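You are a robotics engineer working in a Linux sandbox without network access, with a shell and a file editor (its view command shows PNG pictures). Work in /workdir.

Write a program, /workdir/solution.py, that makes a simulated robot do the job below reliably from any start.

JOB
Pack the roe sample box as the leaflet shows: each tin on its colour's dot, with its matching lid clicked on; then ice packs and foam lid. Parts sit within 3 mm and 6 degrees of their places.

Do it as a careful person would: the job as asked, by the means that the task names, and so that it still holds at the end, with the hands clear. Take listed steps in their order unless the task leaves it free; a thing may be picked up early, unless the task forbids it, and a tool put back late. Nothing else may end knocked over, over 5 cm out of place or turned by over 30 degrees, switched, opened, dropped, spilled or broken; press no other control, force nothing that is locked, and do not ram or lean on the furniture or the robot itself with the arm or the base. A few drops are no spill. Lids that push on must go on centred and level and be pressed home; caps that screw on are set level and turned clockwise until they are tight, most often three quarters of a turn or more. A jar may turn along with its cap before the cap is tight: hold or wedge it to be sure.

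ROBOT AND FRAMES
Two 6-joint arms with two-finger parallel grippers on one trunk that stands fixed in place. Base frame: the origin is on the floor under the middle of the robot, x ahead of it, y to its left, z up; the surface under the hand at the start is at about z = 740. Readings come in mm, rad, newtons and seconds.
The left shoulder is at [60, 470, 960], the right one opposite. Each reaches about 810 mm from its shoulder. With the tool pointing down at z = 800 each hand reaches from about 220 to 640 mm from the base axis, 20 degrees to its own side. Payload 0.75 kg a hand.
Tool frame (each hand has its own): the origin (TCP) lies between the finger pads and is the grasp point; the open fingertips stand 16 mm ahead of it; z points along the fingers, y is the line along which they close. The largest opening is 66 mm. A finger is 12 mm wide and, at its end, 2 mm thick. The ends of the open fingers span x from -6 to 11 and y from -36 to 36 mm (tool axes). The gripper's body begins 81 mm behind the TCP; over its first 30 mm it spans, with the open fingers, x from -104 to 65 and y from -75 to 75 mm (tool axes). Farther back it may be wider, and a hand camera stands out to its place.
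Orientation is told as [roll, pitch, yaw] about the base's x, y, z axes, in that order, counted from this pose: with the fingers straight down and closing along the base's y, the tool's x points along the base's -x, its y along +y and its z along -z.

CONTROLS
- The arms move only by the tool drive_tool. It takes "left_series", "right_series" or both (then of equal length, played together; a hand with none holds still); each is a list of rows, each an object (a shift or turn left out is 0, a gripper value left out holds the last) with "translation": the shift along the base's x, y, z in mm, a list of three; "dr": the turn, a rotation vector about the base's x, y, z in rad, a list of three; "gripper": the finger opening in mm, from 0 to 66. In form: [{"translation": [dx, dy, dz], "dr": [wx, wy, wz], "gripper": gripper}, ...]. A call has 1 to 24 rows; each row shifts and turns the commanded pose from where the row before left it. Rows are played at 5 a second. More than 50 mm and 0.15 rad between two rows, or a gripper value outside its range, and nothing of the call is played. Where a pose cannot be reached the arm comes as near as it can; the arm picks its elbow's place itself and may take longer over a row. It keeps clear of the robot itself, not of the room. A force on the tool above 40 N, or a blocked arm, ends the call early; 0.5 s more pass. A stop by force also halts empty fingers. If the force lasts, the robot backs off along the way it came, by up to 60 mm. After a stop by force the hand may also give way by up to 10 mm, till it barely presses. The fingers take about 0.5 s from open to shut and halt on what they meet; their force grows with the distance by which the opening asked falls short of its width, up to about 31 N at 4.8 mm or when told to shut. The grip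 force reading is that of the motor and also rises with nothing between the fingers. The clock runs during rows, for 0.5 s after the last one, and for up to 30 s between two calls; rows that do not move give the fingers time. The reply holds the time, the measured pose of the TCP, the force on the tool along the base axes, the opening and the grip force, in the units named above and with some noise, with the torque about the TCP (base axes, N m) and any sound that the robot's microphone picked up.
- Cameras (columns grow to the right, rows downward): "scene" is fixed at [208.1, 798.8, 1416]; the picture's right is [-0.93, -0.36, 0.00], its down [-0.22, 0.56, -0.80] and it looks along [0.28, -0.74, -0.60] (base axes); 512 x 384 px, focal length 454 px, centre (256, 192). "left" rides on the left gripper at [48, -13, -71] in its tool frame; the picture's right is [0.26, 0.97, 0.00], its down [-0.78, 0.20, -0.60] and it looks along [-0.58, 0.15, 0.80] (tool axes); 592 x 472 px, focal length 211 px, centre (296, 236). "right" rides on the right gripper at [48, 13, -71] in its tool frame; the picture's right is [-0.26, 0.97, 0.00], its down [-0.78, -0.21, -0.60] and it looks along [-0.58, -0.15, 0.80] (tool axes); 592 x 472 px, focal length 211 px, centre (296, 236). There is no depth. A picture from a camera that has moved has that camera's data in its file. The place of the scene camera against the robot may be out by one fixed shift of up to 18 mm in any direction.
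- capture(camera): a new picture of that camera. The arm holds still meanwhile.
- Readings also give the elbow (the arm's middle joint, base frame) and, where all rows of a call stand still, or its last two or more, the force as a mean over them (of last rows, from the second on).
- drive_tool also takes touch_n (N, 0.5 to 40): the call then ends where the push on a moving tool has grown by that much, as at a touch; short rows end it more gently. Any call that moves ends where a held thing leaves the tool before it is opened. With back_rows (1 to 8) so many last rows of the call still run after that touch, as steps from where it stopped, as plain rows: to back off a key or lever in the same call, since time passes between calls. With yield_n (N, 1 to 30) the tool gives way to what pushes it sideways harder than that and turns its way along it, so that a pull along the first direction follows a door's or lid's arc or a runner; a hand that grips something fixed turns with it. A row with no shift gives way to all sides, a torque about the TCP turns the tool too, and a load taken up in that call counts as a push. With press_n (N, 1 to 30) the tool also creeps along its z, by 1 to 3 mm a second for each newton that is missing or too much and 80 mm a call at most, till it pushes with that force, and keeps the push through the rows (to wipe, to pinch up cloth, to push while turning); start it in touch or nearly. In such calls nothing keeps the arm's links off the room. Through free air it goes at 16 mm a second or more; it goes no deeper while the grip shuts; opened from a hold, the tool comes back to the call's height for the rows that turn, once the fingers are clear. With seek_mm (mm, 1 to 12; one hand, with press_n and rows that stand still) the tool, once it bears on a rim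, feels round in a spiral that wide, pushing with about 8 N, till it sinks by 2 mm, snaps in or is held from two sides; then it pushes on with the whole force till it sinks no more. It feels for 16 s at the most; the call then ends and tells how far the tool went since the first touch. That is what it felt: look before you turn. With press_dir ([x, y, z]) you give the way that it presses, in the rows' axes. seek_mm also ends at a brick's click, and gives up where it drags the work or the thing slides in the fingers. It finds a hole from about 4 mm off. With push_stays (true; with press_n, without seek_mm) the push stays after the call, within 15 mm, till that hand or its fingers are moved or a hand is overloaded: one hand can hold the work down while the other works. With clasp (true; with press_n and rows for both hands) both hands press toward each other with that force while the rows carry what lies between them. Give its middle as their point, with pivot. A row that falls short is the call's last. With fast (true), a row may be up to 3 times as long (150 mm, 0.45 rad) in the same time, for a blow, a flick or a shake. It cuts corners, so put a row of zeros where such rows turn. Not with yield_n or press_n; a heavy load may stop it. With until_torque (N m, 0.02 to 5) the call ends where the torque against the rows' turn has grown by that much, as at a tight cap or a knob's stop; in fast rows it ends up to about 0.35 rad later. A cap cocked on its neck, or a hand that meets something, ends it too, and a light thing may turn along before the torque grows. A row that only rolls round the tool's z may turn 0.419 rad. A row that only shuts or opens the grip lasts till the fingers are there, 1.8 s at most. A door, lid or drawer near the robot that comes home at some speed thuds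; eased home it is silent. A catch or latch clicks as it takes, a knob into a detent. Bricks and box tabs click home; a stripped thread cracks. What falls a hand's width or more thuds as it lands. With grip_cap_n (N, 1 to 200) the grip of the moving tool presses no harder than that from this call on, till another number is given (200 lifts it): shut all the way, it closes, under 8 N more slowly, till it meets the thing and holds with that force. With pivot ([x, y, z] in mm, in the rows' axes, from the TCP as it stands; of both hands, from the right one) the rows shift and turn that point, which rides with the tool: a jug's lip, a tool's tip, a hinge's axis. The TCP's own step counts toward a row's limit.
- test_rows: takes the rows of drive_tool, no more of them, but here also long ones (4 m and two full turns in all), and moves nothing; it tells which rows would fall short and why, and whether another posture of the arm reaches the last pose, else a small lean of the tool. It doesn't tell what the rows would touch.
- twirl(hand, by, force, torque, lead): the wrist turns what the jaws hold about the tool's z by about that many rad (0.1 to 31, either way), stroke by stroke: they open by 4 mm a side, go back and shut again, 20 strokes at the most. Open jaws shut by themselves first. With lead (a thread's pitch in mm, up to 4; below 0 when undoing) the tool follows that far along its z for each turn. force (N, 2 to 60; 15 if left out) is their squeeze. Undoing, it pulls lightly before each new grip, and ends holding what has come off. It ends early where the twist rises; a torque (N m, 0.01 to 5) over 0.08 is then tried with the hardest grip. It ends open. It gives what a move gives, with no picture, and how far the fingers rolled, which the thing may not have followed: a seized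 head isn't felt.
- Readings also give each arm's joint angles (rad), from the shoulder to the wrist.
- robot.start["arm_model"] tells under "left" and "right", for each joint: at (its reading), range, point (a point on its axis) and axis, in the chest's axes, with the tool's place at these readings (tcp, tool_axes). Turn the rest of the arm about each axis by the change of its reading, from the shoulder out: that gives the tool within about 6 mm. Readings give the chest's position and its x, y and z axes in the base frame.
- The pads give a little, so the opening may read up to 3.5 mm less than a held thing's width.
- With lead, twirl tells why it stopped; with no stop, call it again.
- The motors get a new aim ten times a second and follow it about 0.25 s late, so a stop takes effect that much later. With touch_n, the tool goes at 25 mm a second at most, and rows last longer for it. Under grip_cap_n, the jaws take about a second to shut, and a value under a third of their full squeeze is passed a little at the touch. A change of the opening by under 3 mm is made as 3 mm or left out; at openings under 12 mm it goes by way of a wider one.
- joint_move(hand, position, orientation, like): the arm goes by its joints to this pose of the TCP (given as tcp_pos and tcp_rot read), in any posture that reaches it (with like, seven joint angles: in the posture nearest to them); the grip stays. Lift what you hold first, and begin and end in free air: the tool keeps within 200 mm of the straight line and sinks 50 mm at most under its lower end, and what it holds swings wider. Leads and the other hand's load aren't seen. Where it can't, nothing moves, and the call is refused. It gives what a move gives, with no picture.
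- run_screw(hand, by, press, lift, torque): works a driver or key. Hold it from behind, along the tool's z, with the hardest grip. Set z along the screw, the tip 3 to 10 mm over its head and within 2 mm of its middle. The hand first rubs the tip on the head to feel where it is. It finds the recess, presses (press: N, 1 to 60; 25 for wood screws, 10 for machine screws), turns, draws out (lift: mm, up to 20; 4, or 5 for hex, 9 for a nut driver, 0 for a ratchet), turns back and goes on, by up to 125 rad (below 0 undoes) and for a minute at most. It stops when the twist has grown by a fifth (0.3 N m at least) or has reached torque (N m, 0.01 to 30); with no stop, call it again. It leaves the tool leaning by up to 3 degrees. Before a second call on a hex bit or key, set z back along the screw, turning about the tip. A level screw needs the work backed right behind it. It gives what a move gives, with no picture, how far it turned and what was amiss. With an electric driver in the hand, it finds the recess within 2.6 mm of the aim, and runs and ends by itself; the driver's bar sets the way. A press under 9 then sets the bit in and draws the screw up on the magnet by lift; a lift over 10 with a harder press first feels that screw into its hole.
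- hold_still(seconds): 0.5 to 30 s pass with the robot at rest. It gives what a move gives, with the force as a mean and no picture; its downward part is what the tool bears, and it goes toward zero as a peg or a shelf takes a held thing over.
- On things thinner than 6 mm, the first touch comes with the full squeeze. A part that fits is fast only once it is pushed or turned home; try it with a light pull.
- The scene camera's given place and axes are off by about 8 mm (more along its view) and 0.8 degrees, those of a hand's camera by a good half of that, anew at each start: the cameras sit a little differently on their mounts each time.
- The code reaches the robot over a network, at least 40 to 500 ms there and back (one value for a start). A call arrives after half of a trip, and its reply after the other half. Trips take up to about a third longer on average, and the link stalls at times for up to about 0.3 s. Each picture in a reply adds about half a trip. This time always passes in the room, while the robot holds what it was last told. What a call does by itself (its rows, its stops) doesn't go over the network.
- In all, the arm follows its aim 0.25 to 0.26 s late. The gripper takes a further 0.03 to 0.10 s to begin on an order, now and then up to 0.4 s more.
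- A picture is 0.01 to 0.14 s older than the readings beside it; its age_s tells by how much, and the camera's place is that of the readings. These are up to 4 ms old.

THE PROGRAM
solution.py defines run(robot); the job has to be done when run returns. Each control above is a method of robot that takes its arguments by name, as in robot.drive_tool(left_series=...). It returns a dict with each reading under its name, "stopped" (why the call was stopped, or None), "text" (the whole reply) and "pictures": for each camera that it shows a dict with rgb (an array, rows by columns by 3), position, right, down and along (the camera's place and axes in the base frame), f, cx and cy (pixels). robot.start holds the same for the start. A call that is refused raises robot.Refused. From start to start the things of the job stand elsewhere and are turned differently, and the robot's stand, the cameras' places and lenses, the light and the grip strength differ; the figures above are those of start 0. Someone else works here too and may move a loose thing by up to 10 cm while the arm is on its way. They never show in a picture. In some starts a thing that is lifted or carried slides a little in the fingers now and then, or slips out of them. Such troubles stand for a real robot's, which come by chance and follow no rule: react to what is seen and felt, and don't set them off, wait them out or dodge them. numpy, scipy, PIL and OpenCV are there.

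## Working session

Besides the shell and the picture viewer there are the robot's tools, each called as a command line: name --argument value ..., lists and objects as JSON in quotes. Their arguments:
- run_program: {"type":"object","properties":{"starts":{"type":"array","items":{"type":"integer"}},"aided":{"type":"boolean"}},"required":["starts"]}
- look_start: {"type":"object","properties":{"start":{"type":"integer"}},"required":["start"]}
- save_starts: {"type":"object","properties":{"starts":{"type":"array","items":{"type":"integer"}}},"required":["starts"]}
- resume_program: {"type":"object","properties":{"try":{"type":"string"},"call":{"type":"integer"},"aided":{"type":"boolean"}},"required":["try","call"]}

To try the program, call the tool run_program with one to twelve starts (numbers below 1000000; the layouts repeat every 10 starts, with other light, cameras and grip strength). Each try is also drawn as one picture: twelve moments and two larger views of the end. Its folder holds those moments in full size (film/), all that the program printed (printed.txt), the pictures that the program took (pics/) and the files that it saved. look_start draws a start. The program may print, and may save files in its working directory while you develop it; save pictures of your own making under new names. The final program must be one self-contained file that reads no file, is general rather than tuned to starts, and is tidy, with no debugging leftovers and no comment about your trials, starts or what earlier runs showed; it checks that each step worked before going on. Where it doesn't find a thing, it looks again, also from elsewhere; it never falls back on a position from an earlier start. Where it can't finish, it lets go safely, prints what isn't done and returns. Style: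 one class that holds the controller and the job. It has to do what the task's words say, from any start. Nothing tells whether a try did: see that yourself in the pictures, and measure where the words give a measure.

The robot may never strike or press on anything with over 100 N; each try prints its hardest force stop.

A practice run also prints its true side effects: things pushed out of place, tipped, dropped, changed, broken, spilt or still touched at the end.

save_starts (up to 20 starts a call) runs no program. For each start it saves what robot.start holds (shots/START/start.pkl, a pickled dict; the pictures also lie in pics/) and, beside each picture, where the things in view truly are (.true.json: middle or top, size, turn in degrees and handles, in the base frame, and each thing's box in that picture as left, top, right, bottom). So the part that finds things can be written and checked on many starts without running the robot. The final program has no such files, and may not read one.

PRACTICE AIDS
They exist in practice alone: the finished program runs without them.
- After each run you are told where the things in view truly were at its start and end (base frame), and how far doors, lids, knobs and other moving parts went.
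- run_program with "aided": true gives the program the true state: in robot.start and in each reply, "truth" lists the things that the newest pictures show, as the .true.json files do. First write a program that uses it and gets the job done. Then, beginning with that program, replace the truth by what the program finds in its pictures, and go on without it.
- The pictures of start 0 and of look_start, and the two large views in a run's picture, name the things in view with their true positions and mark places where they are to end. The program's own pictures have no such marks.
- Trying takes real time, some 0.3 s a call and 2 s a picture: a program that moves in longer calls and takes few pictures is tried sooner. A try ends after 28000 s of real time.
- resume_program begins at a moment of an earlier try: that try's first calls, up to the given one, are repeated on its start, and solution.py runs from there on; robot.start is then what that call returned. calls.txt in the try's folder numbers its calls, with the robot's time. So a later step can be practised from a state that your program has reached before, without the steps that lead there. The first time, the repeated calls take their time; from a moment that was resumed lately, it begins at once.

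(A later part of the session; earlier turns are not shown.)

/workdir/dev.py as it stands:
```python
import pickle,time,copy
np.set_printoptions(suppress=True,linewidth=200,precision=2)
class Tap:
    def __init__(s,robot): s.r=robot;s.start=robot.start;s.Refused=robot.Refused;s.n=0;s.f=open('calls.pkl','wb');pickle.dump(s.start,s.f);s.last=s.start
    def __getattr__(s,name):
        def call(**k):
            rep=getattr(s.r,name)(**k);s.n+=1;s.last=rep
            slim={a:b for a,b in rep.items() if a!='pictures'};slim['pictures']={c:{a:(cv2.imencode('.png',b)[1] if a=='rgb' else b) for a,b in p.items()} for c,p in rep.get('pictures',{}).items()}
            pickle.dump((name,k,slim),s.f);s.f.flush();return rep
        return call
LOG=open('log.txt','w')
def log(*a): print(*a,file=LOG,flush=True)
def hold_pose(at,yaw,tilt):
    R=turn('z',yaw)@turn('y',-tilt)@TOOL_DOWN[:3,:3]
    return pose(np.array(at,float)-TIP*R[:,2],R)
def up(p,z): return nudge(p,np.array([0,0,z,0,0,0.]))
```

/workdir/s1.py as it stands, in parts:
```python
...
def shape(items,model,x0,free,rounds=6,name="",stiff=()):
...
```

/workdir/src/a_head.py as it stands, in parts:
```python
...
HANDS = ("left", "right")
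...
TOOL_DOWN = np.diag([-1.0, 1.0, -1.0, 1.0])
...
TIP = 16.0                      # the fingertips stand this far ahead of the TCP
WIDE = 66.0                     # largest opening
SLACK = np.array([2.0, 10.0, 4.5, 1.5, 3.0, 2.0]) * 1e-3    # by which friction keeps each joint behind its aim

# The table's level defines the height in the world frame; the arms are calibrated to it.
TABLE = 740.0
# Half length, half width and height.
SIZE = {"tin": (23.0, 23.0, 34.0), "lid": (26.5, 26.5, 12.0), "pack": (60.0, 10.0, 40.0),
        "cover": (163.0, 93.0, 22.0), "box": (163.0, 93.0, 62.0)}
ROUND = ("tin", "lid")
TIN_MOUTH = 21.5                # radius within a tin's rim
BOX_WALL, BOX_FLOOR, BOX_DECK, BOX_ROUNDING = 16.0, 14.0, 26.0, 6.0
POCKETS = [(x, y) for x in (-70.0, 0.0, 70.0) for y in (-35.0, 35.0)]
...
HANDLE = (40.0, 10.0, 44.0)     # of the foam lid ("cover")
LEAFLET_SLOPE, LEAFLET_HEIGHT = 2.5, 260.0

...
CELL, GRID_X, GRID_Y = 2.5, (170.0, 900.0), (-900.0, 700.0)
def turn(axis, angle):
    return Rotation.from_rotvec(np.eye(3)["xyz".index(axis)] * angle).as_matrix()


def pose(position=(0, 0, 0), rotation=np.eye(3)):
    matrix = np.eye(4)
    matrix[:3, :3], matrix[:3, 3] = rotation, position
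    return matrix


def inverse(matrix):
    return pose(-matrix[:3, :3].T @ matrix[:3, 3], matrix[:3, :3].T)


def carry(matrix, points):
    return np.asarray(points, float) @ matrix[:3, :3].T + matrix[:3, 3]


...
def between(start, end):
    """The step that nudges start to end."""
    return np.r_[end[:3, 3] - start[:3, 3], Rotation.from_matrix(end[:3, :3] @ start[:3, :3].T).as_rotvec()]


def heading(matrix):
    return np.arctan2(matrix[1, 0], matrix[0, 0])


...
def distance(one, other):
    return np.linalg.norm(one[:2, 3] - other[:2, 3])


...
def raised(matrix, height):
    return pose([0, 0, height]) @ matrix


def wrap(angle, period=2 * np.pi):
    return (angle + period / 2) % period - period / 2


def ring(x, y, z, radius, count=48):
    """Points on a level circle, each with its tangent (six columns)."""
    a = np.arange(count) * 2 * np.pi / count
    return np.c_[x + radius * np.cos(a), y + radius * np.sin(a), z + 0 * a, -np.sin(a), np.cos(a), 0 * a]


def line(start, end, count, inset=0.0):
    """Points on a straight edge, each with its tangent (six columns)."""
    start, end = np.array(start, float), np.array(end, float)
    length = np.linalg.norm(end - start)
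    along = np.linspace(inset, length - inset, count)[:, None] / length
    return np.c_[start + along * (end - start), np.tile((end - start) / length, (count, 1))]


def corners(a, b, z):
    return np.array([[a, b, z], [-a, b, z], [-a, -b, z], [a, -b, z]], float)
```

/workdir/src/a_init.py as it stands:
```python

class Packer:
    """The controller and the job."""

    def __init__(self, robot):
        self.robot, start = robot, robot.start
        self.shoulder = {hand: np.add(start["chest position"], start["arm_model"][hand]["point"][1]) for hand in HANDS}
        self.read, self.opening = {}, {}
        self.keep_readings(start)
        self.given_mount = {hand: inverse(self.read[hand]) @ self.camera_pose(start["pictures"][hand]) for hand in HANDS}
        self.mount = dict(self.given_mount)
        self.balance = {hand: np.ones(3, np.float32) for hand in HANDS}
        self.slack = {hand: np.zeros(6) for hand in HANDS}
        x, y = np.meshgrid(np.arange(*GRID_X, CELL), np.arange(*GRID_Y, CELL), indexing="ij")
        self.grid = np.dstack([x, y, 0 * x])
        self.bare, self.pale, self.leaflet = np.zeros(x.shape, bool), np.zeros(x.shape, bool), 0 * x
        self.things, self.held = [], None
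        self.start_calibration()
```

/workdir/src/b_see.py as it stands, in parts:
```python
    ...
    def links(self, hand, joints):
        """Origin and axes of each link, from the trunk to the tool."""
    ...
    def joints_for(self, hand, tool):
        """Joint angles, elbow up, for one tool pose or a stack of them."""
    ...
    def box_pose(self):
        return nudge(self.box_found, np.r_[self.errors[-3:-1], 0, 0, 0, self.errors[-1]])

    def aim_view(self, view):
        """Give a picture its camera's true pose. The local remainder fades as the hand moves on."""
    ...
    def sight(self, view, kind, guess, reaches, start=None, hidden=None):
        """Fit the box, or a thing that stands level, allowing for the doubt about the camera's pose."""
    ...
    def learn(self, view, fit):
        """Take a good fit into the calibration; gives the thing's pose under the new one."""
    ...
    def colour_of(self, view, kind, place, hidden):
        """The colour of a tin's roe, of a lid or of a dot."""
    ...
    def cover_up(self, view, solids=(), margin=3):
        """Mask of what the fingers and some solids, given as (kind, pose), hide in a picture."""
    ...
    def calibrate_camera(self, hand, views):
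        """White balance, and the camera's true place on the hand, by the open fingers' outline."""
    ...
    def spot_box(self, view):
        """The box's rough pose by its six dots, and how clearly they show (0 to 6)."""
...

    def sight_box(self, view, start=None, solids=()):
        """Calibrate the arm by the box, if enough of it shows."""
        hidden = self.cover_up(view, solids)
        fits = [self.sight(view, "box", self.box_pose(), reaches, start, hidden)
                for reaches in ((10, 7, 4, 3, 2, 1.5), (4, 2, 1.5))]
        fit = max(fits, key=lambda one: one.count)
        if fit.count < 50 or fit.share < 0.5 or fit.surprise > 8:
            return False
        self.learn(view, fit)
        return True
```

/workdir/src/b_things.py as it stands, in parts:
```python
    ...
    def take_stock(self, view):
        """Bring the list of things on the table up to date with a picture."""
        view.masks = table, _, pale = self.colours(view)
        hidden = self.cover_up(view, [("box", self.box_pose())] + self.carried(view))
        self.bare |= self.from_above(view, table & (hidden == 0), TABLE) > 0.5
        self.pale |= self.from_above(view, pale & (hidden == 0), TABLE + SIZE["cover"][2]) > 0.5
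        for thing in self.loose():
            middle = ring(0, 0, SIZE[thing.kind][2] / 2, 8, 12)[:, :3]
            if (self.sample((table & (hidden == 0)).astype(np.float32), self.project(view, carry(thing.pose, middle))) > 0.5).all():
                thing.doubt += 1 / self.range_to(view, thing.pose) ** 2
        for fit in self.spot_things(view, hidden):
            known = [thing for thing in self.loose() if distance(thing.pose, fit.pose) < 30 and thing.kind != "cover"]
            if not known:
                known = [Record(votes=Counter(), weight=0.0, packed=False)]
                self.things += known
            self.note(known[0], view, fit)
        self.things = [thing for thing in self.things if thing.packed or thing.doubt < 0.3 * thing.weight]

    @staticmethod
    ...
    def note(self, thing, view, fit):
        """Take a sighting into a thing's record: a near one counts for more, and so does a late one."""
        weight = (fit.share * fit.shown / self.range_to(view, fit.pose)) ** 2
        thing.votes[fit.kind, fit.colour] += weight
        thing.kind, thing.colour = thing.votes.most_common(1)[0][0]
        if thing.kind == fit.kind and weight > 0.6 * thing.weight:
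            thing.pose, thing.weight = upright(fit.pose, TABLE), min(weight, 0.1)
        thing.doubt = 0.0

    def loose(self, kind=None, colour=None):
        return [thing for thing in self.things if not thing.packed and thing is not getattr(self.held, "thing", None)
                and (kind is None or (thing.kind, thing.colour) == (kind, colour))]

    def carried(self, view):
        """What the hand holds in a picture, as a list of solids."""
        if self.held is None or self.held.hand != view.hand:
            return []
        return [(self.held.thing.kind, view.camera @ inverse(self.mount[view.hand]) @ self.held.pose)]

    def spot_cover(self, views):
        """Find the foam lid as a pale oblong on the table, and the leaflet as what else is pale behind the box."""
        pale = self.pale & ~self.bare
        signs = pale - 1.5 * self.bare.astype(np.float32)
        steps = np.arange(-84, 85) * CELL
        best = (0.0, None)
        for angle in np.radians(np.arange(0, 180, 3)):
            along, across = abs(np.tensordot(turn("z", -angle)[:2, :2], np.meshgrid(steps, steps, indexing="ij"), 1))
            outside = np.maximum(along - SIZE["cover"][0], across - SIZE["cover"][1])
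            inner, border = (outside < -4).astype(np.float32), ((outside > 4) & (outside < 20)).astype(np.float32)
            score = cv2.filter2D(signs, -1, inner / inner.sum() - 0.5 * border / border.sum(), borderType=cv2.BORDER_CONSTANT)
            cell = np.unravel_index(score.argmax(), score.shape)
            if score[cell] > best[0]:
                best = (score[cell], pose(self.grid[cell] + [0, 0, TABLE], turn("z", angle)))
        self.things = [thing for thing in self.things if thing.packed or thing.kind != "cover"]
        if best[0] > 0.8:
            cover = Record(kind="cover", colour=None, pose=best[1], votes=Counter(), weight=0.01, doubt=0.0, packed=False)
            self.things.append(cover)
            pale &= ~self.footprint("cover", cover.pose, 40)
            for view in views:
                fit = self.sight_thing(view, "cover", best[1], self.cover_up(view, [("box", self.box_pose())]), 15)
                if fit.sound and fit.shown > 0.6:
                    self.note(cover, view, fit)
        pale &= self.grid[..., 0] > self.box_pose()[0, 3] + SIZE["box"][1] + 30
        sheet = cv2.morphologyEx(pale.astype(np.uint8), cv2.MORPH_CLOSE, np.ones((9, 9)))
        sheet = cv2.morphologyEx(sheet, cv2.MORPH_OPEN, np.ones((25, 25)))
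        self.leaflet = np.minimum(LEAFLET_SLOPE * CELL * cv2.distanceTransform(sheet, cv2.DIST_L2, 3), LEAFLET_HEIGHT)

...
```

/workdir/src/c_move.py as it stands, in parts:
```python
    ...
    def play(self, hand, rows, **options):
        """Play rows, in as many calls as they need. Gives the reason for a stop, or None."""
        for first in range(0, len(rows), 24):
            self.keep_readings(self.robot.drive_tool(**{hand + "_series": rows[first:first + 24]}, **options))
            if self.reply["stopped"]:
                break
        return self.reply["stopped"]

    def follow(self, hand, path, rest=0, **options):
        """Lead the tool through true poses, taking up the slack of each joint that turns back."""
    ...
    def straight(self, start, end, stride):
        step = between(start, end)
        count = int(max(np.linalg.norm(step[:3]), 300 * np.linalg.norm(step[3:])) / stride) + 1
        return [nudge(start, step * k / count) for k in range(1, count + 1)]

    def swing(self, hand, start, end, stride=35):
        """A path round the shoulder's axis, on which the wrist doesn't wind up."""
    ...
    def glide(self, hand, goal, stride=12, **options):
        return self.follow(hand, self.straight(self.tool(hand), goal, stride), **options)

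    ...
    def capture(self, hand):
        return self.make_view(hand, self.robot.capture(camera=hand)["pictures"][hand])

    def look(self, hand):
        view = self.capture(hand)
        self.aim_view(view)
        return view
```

```bash
cd /workdir; python3 - <<'E'
s=open('src/b_things.py').read()
s=s.replace('''distance(thing.pose, fit.pose) < 30 and thing.kind != "cover"]
            if not known:
                known = [Record(votes=Counter(), weight=0.0, packed=False)]
                self.things += known
            self.note(known[0], view, fit)
        self.things = [thing for thing in self.things if thing.packed or thing.doubt < 0.3 * thing.weight]
''','''distance(thing.pose, fit.pose) < 42 and thing.kind != "cover"]
            if not known:
                known = [Record(votes=Counter(), weight=0.0, doubt=0.0)]
                self.things += known
            self.note(min(known, key=lambda one: len(known) > 1 and distance(one.pose, fit.pose)), view, fit)
        self.things = [thing for thing in self.things if thing.doubt < 0.3 * thing.weight]
''')
s=s.replace('''        for thing in self.loose():
            middle''','''        for thing in self.things:
            middle''').replace('known = [thing for thing in self.loose() if','known = [thing for thing in self.things if')
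a=s.index('    def loose(');b=s.index('    def carried(')
s=s[:a]+'''    def packed(self):
        """What is in the box, as a list of solids."""
        return [(step.kind, self.box_pose() @ step.found) for step in self.steps if step.found is not None]

'''+s[b:]
s=s.replace('''        if self.held is None or self.held.hand != view.hand:
            return []
        return [(self.held.thing.kind, view.camera @ inverse(self.mount[view.hand]) @ self.held.pose)]
''','''        if self.held is None or self.held.hand != view.hand:
            return []
        return [(self.held.kind, view.camera @ inverse(self.mount[view.hand]) @ self.held.pose)]
''')
s=s.replace('if thing.packed or thing.kind != "cover"]','if thing.kind != "cover"]').replace(', doubt=0.0, packed=False)',', doubt=0.0)')
s=s.replace('''        if thing.kind == fit.kind and weight > 0.6 * thing.weight:
''','''        if thing.kind == fit.kind and (weight > 0.6 * thing.weight or thing.votes[fit.kind, fit.colour] == weight):
''')
open('src/b_things.py','w').write(s)
s=open('src/a_init.py').read()
s=s.replace('self.things, self.held = [], None','self.things, self.steps, self.held = [], [], None\n        self.parked = set()')
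open('src/a_init.py','w').write(s)
s=open('src/a_head.py').read()
s=s.replace('''
# The table's level''','''STIFFNESS = np.array([43.0, 265.0, 227.0, 11.0, 37.0, 10.0])  # of the joints, N m per rad
JOINT_LOW, JOINT_HIGH = np.array([[-2.0, -1.0, 0.5, -1.9, 0.22, -2.7], [2.0, 1.18, 2.85, 1.9, 2.05, 2.7]])
PLINTH_FRONT, PLINTH_TOP = 180.0, 885.0     # the robot's own platform

# The table's level''')
s=s.replace('''LEAFLET_SLOPE,''','''PLUG = 10.0                     # of the foam lid, below its plate
# Height of the fingertips on a thing, its width there, and the opening to take it with.
GRASP = {"tin": (22.0, 46.0, WIDE), "lid": (5.0, 53.0, WIDE), "pack": (31.0, 20.0, 44.0), "cover": (30.0, 20.0, 50.0)}
CLEAR = TABLE + 92.0            # what is moved about stays above this level
LEAFLET_SLOPE,''')
s=s.replace('''def wrap(''','''def pointing(tip, bearing, tilt, side=0.0):
    """The tool with its fingertips at a point, leaning from straight down toward a bearing."""
    axes = turn("z", bearing) @ turn("x", side) @ turn("y", -tilt) @ TOOL_DOWN[:3, :3]
    return pose(np.asarray(tip, float) - TIP * axes[:, 2], axes)


def wrap(''')
open('src/a_head.py','w').write(s)
s=open('src/b_see.py').read()
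a=s.index('    def sight_box(')
s=s[:a]+'''    def sight_box(self, view, start=None):
        """Calibrate the arm by the box, if enough of it shows."""
        hidden = self.cover_up(view, self.packed() + self.carried(view))
        fits = [self.sight(view, "box", self.box_pose(), reaches, start, hidden)
                for reaches in ((10, 7, 4, 3, 2, 1.5), (4, 2, 1.5))]
        fit = max(fits, key=lambda one: one.count)
        if fit.count < 50 or fit.share < 0.5 or fit.surprise > 8:
            return False
        self.learn(view, fit)
        return True

    def loosen_box(self):
        """The box has some play between its stops: a touch may have shifted it."""
        self.spread[-3:, -3:] += np.diag([2.0, 2.0, 0.012]) ** 2
'''
open('src/b_see.py','w').write(s)
E
cat >> src/c_move.py <<'E'

    def creep(self, hand, shift, **options):
        """A short straight step. It has no turn in it, for the wrist follows small turns badly."""
        read = self.read[hand]
        change = self.joints_for(hand, pose(shift) @ read) - self.joints_for(hand, read)
        self.slack[hand] = np.clip(self.slack[hand] + change, -SLACK, SLACK)
        count = int(np.linalg.norm(shift) / 6) + 1
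        return self.play(hand, [{"translation": (np.array(shift) / count).tolist()}] * count, **options)

    def bearing(self, hand, point):
        return np.arctan2(*(point[:2] - self.shoulder[hand][:2])[::-1])

    def lowest(self, tool):
        """Height of the lowest point of the fingers and of what they hold."""
        points = np.array([[0.0, 0.0, TIP]])
        if self.held:
            points = np.vstack([points, carry(self.held.pose, corners(*SIZE[self.held.kind][:2], 0))])
        return carry(tool, points)[:, 2].min()

    def travel(self, hand, goal):
        """Go up, across and down to a pose, with the other arm out of the way."""
        for other in set(HANDS) - {hand} - self.parked:
            self.park(other)
        self.parked.discard(hand)
        self.cross(hand, goal)

    def cross(self, hand, goal):
        start = self.tool(hand)
        level = CLEAR + (SIZE["cover"][2] if any(kind == "cover" for kind, _ in self.packed()) else 0)
        first, last = (raised(tool, max(level - self.lowest(tool), 0)) for tool in (start, goal))
        if np.linalg.norm(between(start, goal) * [1, 1, 0, 100, 100, 100]) < 15:
            first = last = start if start[2, 3] > goal[2, 3] else goal
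        rise = self.straight(start, first, 20)
        stop = self.follow(hand, rise + rise[-1:] + self.swing(hand, first, last), rest=1)
        if not stop and last[2, 3] > goal[2, 3] + 1:
            stop = self.glide(hand, goal, rest=1, touch_n=25)
        if stop:
            raise RuntimeError(f"the {hand} arm was stopped: {stop}")

    def park(self, hand):
        self.cross(hand, pointing([*(self.shoulder[hand][:2] + [290, 0]), TABLE + 240], 0, 0))
        self.parked.add(hand)

    def push_direction(self, hand):
        """The way to shift the aim so that the soft arm pushes straight down, in mm for each newton."""
        tip = carry(self.read[hand], [0, 0, TIP])
        frames = self.links(hand, self.joints_for(hand, self.read[hand]))[1:]
        levers = np.array([np.cross(axes[:, k], tip - origin) for (origin, axes), k in zip(frames, (2, 1, 1, 0, 1, 0))])
        return -levers.T @ (levers[:, 2] / STIFFNESS) / 1000
E
cat > src/d_plan.py <<'E'

    # ------------------------------------------------------------------ planning

    @staticmethod
    def gripper_points(opening):
        """Points on the outside of the gripper, in the tool's frame."""
        points = []
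        for back in (0, 6, 12, 18, 26, 40, 56, 72):
            inner, outer, thick = np.minimum([4.8 + 0.35 * back, 4.8 + 0.21 * back, 2.4 + 0.4 * back], [25, 20, 28])
            for side in (-1, 1):
                points += [(x * inner, side * (opening / 2 + 0.1 * back), TIP - back) for x in (-1, 1)]
                points += [(x * outer, side * (opening / 2 + thick), TIP - back) for x in (-1, 0, 1)]
        points += [(x, y, z) for x in (-25, 25) for y in range(-75, 76, 15) for z in (-72, -110)]
        points += [(x, y, z) for x, z in ((42, -68), (60, -68), (65, -88), (65, -111)) for y in (-24, -8, 8, 24)]
        points += [(x, y, z) for x, z in ((-60, -81), (-85, -81), (-104, -90), (-115, -115)) for y in (-24, 0, 24)]
        return np.array(points + [(x, y, -170) for x in (-35, 35) for y in (-35, 35)], float)

    def obstacles(self, without=None):
        """Upright solids, each as (pose, half length, half width, height, radius of its corners)."""
        box, (a, b, height) = self.box_pose(), SIZE["box"]
        solids = [(pose([PLINTH_FRONT - 200, 0, TABLE]), 200, 700, PLINTH_TOP - TABLE, 0), (box, a, b, BOX_DECK, 0)]
        for side in (-1, 1):
            solids.append((box @ pose([side * (a - BOX_WALL / 2), 0, 0]), BOX_WALL / 2, b, height, 0))
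            solids.append((box @ pose([0, side * (b - BOX_WALL / 2), 0]), a, BOX_WALL / 2, height, 0))
        for kind, place in self.packed() + [(thing.kind, thing.pose) for thing in self.things if thing is not without]:
            solids.append((place, *SIZE[kind], SIZE[kind][0] if kind in ROUND else 0))
            if kind == "cover":
                solids.append((place, *HANDLE, 0))
        return solids

    def clearance(self, points, solids):
        """How far each point is from the nearest solid or the leaflet; 25 at the most."""
        cells = np.clip(((points[:, :2] - self.grid[0, 0, :2]) / CELL).astype(int), 0, np.array(self.bare.shape) - 1)
        sheet = self.leaflet[cells[:, 0], cells[:, 1]]
        gaps = np.where(sheet > 0, np.minimum((points[:, 2] - TABLE - sheet) / LEAFLET_SLOPE, 25), 25)
        for place, a, b, height, radius in solids:
            near = (points[:, 2] < place[2, 3] + height + 25) & (abs(points[:, :2] - place[:2, 3]) < np.hypot(a, b) + 25).all(1)
            local = (points[near] - place[:3, 3]) @ place[:3, :3]
            over = abs(local[:, :2]) - [a - radius, b - radius]
            aside = np.linalg.norm(np.maximum(over, 0), axis=1) + np.minimum(over.max(1), 0) - radius
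            above = local[:, 2] - height
            gap = np.hypot(np.maximum(aside, 0), np.maximum(above, 0)) + np.minimum(np.maximum(aside, above), 0)
            gaps[near] = np.minimum(gaps[near], gap)
        return gaps

    def strain(self, hand, tools):
        """How hard each of some poses is for the arm; infinite where it is out of reach."""
        joints = self.joints_for(hand, tools)
        margin = np.minimum(joints - JOINT_LOW, JOINT_HIGH - joints).min(-1)
        cost = 0.06 / (np.maximum(margin, 0) + 0.04) + 0.2 * (joints[..., 3] ** 2 + joints[..., 5] ** 2)
        return np.where(margin > 0, cost, np.inf)

    def rate(self, hand, places, holds, opening, solids):
        """Cost of the tool's pose for each place of a thing (rows) and each hold on it (columns)."""
        tools = (places[:, None] @ holds[None]).reshape(-1, 4, 4)
        cost = np.maximum(self.strain(hand, tools), self.strain(hand, raised(tools, 85)))
        able = np.isfinite(cost)
        if able.any():
            points = self.gripper_points(opening) @ np.swapaxes(tools[able, :3, :3], 1, 2) + tools[able, None, :3, 3]
            gaps = self.clearance(points.reshape(-1, 3), solids).reshape(points.shape[:2]).min(1)
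            free = (gaps > 0) & (points[..., 2].min(1) > TABLE)
            cost[able] += np.where(free, 10 / (np.maximum(gaps, 0) + 2), np.inf)
        return cost.reshape(len(places), len(holds))

    @staticmethod
    def alike(kind, place, free=False):
        """The poses in which a thing looks the same, or with free, those of any heading."""
        count = 24 if kind in ROUND or free else 2
        return np.array([place @ pose(rotation=turn("z", 2 * np.pi * k / count)) for k in range(count)])

    @staticmethod
    def holds(kind):
        """Ways to take a thing: the tool's poses on it before and after the grip has aligned it, and their costs."""
        tilts = np.radians(np.arange(0 if kind in ROUND else -45, 51, 5))
        slides = (0, -20, 20, -40, 40) if kind == "pack" else (0, -15, 15) if kind == "cover" else (0,)
        sides = np.radians((0, -8, 8, -16, 16) if kind == "pack" else (0,))
        ways = [(tilt, slide, side) for tilt in tilts for slide in slides for side in sides]
        before = [pointing([slide, 0, GRASP[kind][0]], 0, tilt, side) for tilt, slide, side in ways]
        after = [pointing([slide, 0, GRASP[kind][0]], 0, tilt) for tilt, slide, _ in ways]
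        return np.array(before), np.array(after), np.array([2 * t ** 2 + abs(s) / 12 + 40 * abs(a) for t, s, a in ways])

    def rate_seat(self, hand, step, holds):
        """The poses in which a thing can take its seat, and the cost of each of them with each hold."""
        places = self.alike(step.kind, self.box_pose() @ step.seat)
        return places, self.rate(hand, places, holds, GRASP[step.kind][1] + step.let_go, self.obstacles())

    def choose_grasp(self, step, place, solids, seating):
        """The best way to take a thing; one that needs a change of grip on the way costs more."""
        before, _, costs = self.holds(step.kind)
        places, best = self.alike(step.kind, place), Record(cost=np.inf, direct=False)
        for hand in HANDS:
            onward = np.minimum(seating[hand], RELAY_COST)
            total = self.rate(hand, places, before, GRASP[step.kind][2], solids) + costs + onward
            which, way = np.unravel_index(total.argmin(), total.shape)
            if total[which, way] < best.cost:
                best = Record(cost=total[which, way], hand=hand, place=places[which], hold=before[way],
                              direct=onward[way] < RELAY_COST)
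        return best

    def seating(self, step):
        """For each hand, the cost of seating a thing with each hold."""
        return {hand: self.rate_seat(hand, step, self.holds(step.kind)[1])[1].min(0) for hand in HANDS}

    def choose_spot(self, step):
        """A free spot on the table for the held thing, from which it can best go on to its seat."""
        held, solids, seating = self.held, self.obstacles(), self.seating(step)
        room = CELL * cv2.distanceTransform(cv2.morphologyEx(self.bare.astype(np.uint8), cv2.MORPH_CLOSE, np.ones((5, 5))),
                                            cv2.DIST_L2, 3)[::10, ::10].ravel()
        points = self.grid[::10, ::10].reshape(-1, 3) + [0, 0, TABLE]
        room = np.minimum(room, self.clearance(points, [(p, a + 50, b + 50, h, r + 50) for p, a, b, h, r in solids]) + 50)
        points, room = (values[room > min(SIZE[held.kind][:2]) + 22] for values in (points, room))
        takers = [hand for hand in HANDS if np.isfinite(seating[hand]).any()]
        away = {hand: abs(np.linalg.norm(points[:, :2] - self.shoulder[hand][:2], axis=1) - 540) for hand in HANDS}
        promise = np.maximum(away[held.hand], np.min([away[hand] for hand in takers or HANDS], 0)) - 2 * room
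        a, b, _ = SIZE[held.kind]
        rim = ring(0, 0, 0, a, 12)[:, :3] if held.kind in ROUND else np.vstack(
            [line(*corners(a, b, 0)[[k - 1, k]], 9)[:, :3] for k in range(4)])
        best, tried = (np.inf, None), 0
        for point in points[np.argsort(promise)[:120]]:
            places = self.alike(held.kind, pose(point), free=True)
            costs = self.rate(held.hand, places, inverse(held.pose)[None], GRASP[held.kind][2], solids)[:, 0]
            costs += [20 / gap if gap > 12 else np.inf for gap in (self.clearance(carry(p, rim), solids).min() for p in places)]
            for which in np.argsort(costs)[:1 if held.kind in ROUND else 8]:
                if costs[which] < best[0]:
                    total = costs[which] + min(self.choose_grasp(step, places[which], solids, seating).cost, 100)
                    best = min(best, (total, places[which]), key=lambda one: one[0])
                    tried += 1
            if tried > 24 and best[0] < RELAY_COST:
                break
        return best[1]

    def viewpoint(self, hand, target, height, twist=0.0):
        """A pose from which the hand's camera has a point in its clear field, as steeply as it can; or None."""
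        for tilt in np.radians(np.arange(0, 56, 5)):
            bearing = self.bearing(hand, target) + twist
            tool = pointing([0, 0, 0], bearing, tilt)
            ray = (tool @ self.mount[hand])[:3, :3] @ [0, -0.6, 1]
            tool[:3, 3] = target + ray * height / ray[2] - tool[:3, :3] @ self.mount[hand][:3, 3]
            gaps = self.clearance(carry(tool, self.gripper_points(WIDE)), self.obstacles())
            if self.strain(hand, tool) < 1.2 and gaps.min() > 20:
                return tool
        return None
E
sed -i 's/^CLEAR = TABLE + 92.0 .*/&\nRELAY_COST = 12.0               # of setting a thing down for a new grip, against the costs of poses/' src/a_head.py
cat > src/e_survey.py <<'E'

    # ------------------------------------------------------------------ looking round

    def sweep(self, hand, shift):
        """Pictures of the table on two arcs round a shoulder, the camera's wide way along the arm."""
        inward, views = (1 if hand == "right" else -1), []
        for radius, twist, bearings in ((430, 1.4, np.linspace(-15, 72, 7)), (545, -1.4, np.linspace(70, -12, 8))):
            for bearing in inward * np.radians(bearings + 6 * shift):
                tip = self.shoulder[hand] + (radius - 25 * abs(shift)) * turn("z", bearing)[:, 0]
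                self.travel(hand, pointing([*tip[:2], TABLE + 215], bearing + inward * twist * (-1 if shift else 1), 0))
                views.append(self.capture(hand))
        return views

    def find_box(self, views):
        """Find the box, and calibrate both arms by it. Gives the further pictures taken."""
        for view in views:
            self.aim_view(view)
            view.score, view.box = self.spot_box(view)
        best = max(views, key=lambda view: view.score)
        if best.score < 1.2:
            raise RuntimeError("the box was not found")
        self.box_found, closer = best.box, []
        for hand in sorted(HANDS, key=lambda one: one != best.hand):
            for height, twist in ((250, 0.0), (210, 0.45), (190, -0.45)):
                tool = self.viewpoint(hand, carry(self.box_pose(), [0, 0, BOX_DECK]), height, twist)
                if tool is not None:
                    self.travel(hand, tool)
                    closer.append(self.look(hand))
                    closer[-1].score, closer[-1].box = self.spot_box(closer[-1])
        votes = {pocket: Counter() for pocket in POCKETS}
        for view in sorted(views + closer, key=lambda view: -view.score):
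            self.aim_view(view)
            view.score, box = self.spot_box(view)
            clear = view.score > 1.2 and distance(box, self.box_pose()) < 60
            sure = np.trace(self.spread[self.part[view.hand], self.part[view.hand]]) < self.first_doubt
            if (clear or sure) and self.sight_box(view, box if clear else None) and view.score > 2.5:
                for pocket in POCKETS:
                    dot = self.box_pose() @ pose([*pocket, BOX_FLOOR])
                    if view.camera[2, 3] - dot[2, 3] > 1.2 * distance(view.camera, dot):
                        votes[pocket][self.colour_of(view, "dot", dot, self.cover_up(view))] += 1
        self.dots = {pocket: max(COLOURS, key=votes[pocket].__getitem__) for pocket in POCKETS}
        if Counter(self.dots.values()) != Counter(COLOURS * 2):
            raise RuntimeError("the dots could not be read")
        return closer

    def survey(self, shift=0.0):
        """Look over the whole table; the first time, also calibrate cameras and arms."""
        views = []
        for hand in HANDS:
            mine = self.sweep(hand, shift)
            if not self.steps and not self.calibrate_camera(hand, mine):
                raise RuntimeError(f"the {hand} camera could not be calibrated")
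            views += mine
        if not self.steps:
            views += self.find_box(views)
        for view in views:
            self.aim_view(view)
            self.take_stock(view)
        self.spot_cover(views)
E
python3 - <<'E'
s=open('/workdir/src/a_head.py').read()
s=s.replace('ROUND = ("tin", "lid")\n','ROUND, COLOURS = ("tin", "lid"), ("orange", "black", "yellow")\n')
open('/workdir/src/a_head.py','w').write(s)
s=open('/workdir/src/e_survey.py').read()
s=s.replace('''            sure = np.trace(self.spread[self.part[view.hand], self.part[view.hand]]) < self.first_doubt
            if (clear or sure) and self.sight_box(view, box if clear else None) and view.score > 2.5:
                for pocket in POCKETS:
                    dot = self.box_pose() @ pose([*pocket, BOX_FLOOR])
                    if view.camera[2, 3] - dot[2, 3] > 1.2 * distance(view.camera, dot):
''','''            if (clear or view.hand in calibrated) and self.sight_box(view, box if clear else None):
                calibrated.add(view.hand)
                for pocket in POCKETS:
                    dot = self.box_pose() @ pose([*pocket, BOX_FLOOR])
                    if view.score > 2.5 and view.camera[2, 3] - dot[2, 3] > 1.2 * distance(view.camera, dot):
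''').replace("votes = {pocket: Counter() for pocket in POCKETS}","votes, calibrated = {pocket: Counter() for pocket in POCKETS}, set()")
open('/workdir/src/e_survey.py','w').write(s)
E
cat > x3.py <<'E'
def run(robot):
    r=Tap(robot);p=Packer(r);p.survey()
    log(p.dots,len(p.things));del p.robot;pickle.dump(vars(p),open('state.pkl','wb'))
E
python3 build.py dev.py x3.py; python3 -c "
exec(open('solution.py').read())"; rm -f log.txt
```

```text
(no output)
```

run_program --starts '[3,4,5,8]' --aided true

```text
start 3: the program ran to its end; ended at 126 s after 78 calls; force stops 0; side effects: none; picture: runs/009_start3/film.png
truly, at the start (base frame, mm): orange roe tin middle [567.0, 360.0, 757.0], turned -89.0 degrees; orange roe tin middle [643.0, 422.0, 757.0], turned -177.0 degrees; black roe tin middle [495.0, 331.0, 757.0], turned 146.0 degrees; black roe tin middle [731.0, 272.0, 757.0], turned -8.0 degrees; yellow roe tin middle [564.0, 471.0, 757.0], turned 108.0 degrees; yellow roe tin middle [301.0, 168.0, 757.0], turned -118.0 degrees; small ice pack middle [275.0, -104.0, 760.0], turned 105.0 degrees; small ice pack middle [623.0, 6.0, 760.0], turned -85.0 degrees; foam box lid middle [458.0, -408.0, 762.0], turned -131.0 degrees; orange tin lid middle [310.0, 293.0, 746.0], turned 178.0 degrees; orange tin lid middle [329.0, 63.0, 746.0], turned 107.0 degrees; black tin lid middle [350.0, 421.0, 746.0], turned -12.0 degrees; black tin lid middle [400.0, 239.0, 746.0], turned -98.0 degrees; yellow tin lid middle [488.0, 207.0, 746.0], turned 84.0 degrees; yellow tin lid middle [403.0, 339.0, 746.0], turned -21.0 degrees; foam sample box middle [495.0, 0.0, 771.0], turned -90.0 degrees
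truly, at the end (base frame, mm): orange roe tin middle [567.0, 360.0, 757.0], turned -89.0 degrees; orange roe tin middle [643.0, 422.0, 757.0], turned -177.0 degrees; black roe tin middle [495.0, 331.0, 757.0], turned 146.0 degrees; black roe tin middle [731.0, 272.0, 757.0], turned -8.0 degrees; yellow roe tin middle [564.0, 471.0, 757.0], turned 108.0 degrees; yellow roe tin middle [301.0, 168.0, 757.0], turned -118.0 degrees; small ice pack middle [275.0, -104.0, 760.0], turned 105.0 degrees; small ice pack middle [623.0, 6.0, 760.0], turned -85.0 degrees; foam box lid middle [458.0, -408.0, 762.0], turned -131.0 degrees; orange tin lid middle [310.0, 293.0, 746.0], turned 178.0 degrees; black tin lid middle [350.0, 421.0, 746.0], turned -12.0 degrees; black tin lid middle [400.0, 239.0, 746.0], turned -98.0 degrees; yellow tin lid middle [488.0, 207.0, 746.0], turned 84.0 degrees; yellow tin lid middle [403.0, 339.0, 746.0], turned -21.0 degrees; foam sample box middle [495.0, 0.0, 771.0], turned -90.0 degrees; leaflet middle [765.0, -69.0, 873.0], turned -94.0 degrees

start 4: the program ran to its end; ended at 146 s after 79 calls; force stops 0; side effects: none; picture: runs/009_start4/film.png
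truly, at the start (base frame, mm): orange roe tin middle [379.0, 84.0, 757.0], turned -77.0 degrees; orange roe tin middle [514.0, -76.0, 757.0], turned -81.0 degrees; black roe tin middle [590.0, 115.0, 757.0], turned -47.0 degrees; black roe tin middle [647.0, -255.0, 757.0], turned -20.0 degrees; yellow roe tin middle [281.0, 15.0, 757.0], turned 66.0 degrees; yellow roe tin middle [512.0, 206.0, 757.0], turned -132.0 degrees; small ice pack middle [337.0, -241.0, 760.0], turned -93.0 degrees; small ice pack middle [324.0, -401.0, 760.0], turned 39.0 degrees; foam box lid middle [386.0, -681.0, 762.0], turned -80.0 degrees; orange tin lid middle [360.0, 231.0, 746.0], turned 153.0 degrees; orange tin lid middle [276.0, -226.0, 746.0], turned -164.0 degrees; black tin lid middle [575.0, 18.0, 746.0], turned 25.0 degrees; black tin lid middle [291.0, -112.0, 746.0], turned 61.0 degrees; yellow tin lid middle [243.0, 112.0, 746.0], turned -52.0 degrees; yellow tin lid middle [383.0, -19.0, 746.0], turned 120.0 degrees; foam sample box middle [495.0, -300.0, 771.0], turned -90.0 degrees
truly, at the end (base frame, mm): orange roe tin middle [379.0, 84.0, 757.0], turned -77.0 degrees; orange roe tin middle [514.0, -76.0, 757.0], turned -81.0 degrees; black roe tin middle [590.0, 115.0, 757.0], turned -47.0 degrees; black roe tin middle [647.0, -255.0, 757.0], turned -20.0 degrees; yellow roe tin middle [281.0, 15.0, 757.0], turned 66.0 degrees; small ice pack middle [337.0, -241.0, 760.0], turned -93.0 degrees; small ice pack middle [324.0, -401.0, 760.0], turned 39.0 degrees; foam box lid middle [386.0, -681.0, 762.0], turned -80.0 degrees; orange tin lid middle [360.0, 231.0, 746.0], turned 153.0 degrees; orange tin lid middle [276.0, -226.0, 746.0], turned -164.0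 degrees; black tin lid middle [575.0, 18.0, 746.0], turned 25.0 degrees; black tin lid middle [291.0, -112.0, 746.0], turned 61.0 degrees; yellow tin lid middle [243.0, 112.0, 746.0], turned -52.0 degrees; yellow tin lid middle [383.0, -19.0, 746.0], turned 120.0 degrees; foam sample box middle [495.0, -300.0, 771.0], turned -90.0 degrees; leaflet middle [800.0, -193.0, 873.0], turned -89.0 degrees

start 5: the program ran to its end; ended at 116 s after 77 calls; force stops 0; side effects: none; picture: runs/009_start5/film.png
truly, at the start (base frame, mm): orange roe tin middle [554.0, 190.0, 757.0], turned -128.0 degrees; orange roe tin middle [552.0, 105.0, 757.0], turned 6.0 degrees; black roe tin middle [715.0, 213.0, 757.0], turned 118.0 degrees; black roe tin middle [633.0, 108.0, 757.0], turned -57.0 degrees; yellow roe tin middle [638.0, 297.0, 757.0], turned -99.0 degrees; yellow roe tin middle [553.0, 304.0, 757.0], turned -24.0 degrees; small ice pack middle [318.0, -94.0, 760.0], turned -83.0 degrees; small ice pack middle [397.0, -162.0, 760.0], turned 93.0 degrees; foam box lid middle [510.0, -538.0, 762.0], turned 159.0 degrees; orange tin lid middle [338.0, 179.0, 746.0], turned 107.0 degrees; orange tin lid middle [458.0, 73.0, 746.0], turned -51.0 degrees; black tin lid middle [446.0, 325.0, 746.0], turned 176.0 degrees; black tin lid middle [333.0, 31.0, 746.0], turned -32.0 degrees; yellow tin lid middle [355.0, 309.0, 746.0], turned -107.0 degrees; yellow tin lid middle [443.0, 161.0, 746.0], turned -14.0 degrees; foam sample box middle [545.0, -150.0, 771.0], turned -90.0 degrees
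truly, at the end (base frame, mm): orange roe tin middle [554.0, 190.0, 757.0], turned -128.0 degrees; orange roe tin middle [552.0, 105.0, 757.0], turned 6.0 degrees; black roe tin middle [715.0, 213.0, 757.0], turned 118.0 degrees; black roe tin middle [633.0, 108.0, 757.0], turned -57.0 degrees; yellow roe tin middle [638.0, 297.0, 757.0], turned -99.0 degrees; yellow roe tin middle [553.0, 304.0, 757.0], turned -24.0 degrees; small ice pack middle [318.0, -94.0, 760.0], turned -83.0 degrees; small ice pack middle [397.0, -162.0, 760.0], turned 93.0 degrees; foam box lid middle [510.0, -538.0, 762.0], turned 159.0 degrees; orange tin lid middle [338.0, 179.0, 746.0], turned 107.0 degrees; orange tin lid middle [458.0, 73.0, 746.0], turned -51.0 degrees; black tin lid middle [446.0, 325.0, 746.0], turned 176.0 degrees; black tin lid middle [333.0, 31.0, 746.0], turned -32.0 degrees; yellow tin lid middle [355.0, 309.0, 746.0], turned -107.0 degrees; yellow tin lid middle [443.0, 161.0, 746.0], turned -14.0 degrees; foam sample box middle [545.0, -150.0, 771.0], turned -90.0 degrees

start 8: the program ran to its end; ended at 125 s after 77 calls; force stops 0; side effects: none; picture: runs/009_start8/film.png
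truly, at the start (base frame, mm): orange roe tin middle [649.0, 222.0, 757.0], turned 165.0 degrees; orange roe tin middle [421.0, 380.0, 757.0], turned -79.0 degrees; black roe tin middle [771.0, 311.0, 757.0], turned 139.0 degrees; black roe tin middle [516.0, 198.0, 757.0], turned -163.0 degrees; yellow roe tin middle [676.0, 299.0, 757.0], turned 73.0 degrees; yellow roe tin middle [373.0, 301.0, 757.0], turned -89.0 degrees; small ice pack middle [274.0, -95.0, 760.0], turned 88.0 degrees; small ice pack middle [367.0, -79.0, 760.0], turned 93.0 degrees; foam box lid middle [526.0, -467.0, 762.0], turned -84.0 degrees; orange tin lid middle [343.0, 142.0, 746.0], turned 123.0 degrees; orange tin lid middle [511.0, 116.0, 746.0], turned -59.0 degrees; black tin lid middle [295.0, 397.0, 746.0], turned 80.0 degrees; black tin lid middle [291.0, 31.0, 746.0], turned 47.0 degrees; yellow tin lid middle [294.0, 226.0, 746.0], turned -83.0 degrees; yellow tin lid middle [560.0, 276.0, 746.0], turned 179.0 degrees; foam sample box middle [495.0, -100.0, 771.0], turned -90.0 degrees
truly, at the end (base frame, mm): orange roe tin middle [649.0, 222.0, 757.0], turned 165.0 degrees; orange roe tin middle [421.0, 380.0, 757.0], turned -79.0 degrees; black roe tin middle [771.0, 311.0, 757.0], turned 139.0 degrees; black roe tin middle [516.0, 198.0, 757.0], turned -163.0 degrees; yellow roe tin middle [676.0, 299.0, 757.0], turned 73.0 degrees; yellow roe tin middle [373.0, 301.0, 757.0], turned -89.0 degrees; small ice pack middle [274.0, -95.0, 760.0], turned 88.0 degrees; small ice pack middle [367.0, -79.0, 760.0], turned 93.0 degrees; foam box lid middle [526.0, -467.0, 762.0], turned -84.0 degrees; orange tin lid middle [343.0, 142.0, 746.0], turned 123.0 degrees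; orange tin lid middle [511.0, 116.0, 746.0], turned -59.0 degrees; black tin lid middle [295.0, 397.0, 746.0], turned 80.0 degrees; black tin lid middle [291.0, 31.0, 746.0], turned 47.0 degrees; yellow tin lid middle [294.0, 226.0, 746.0], turned -83.0 degrees; yellow tin lid middle [560.0, 276.0, 746.0], turned 179.0 degrees; foam sample box middle [495.0, -100.0, 771.0], turned -90.0 degrees
```

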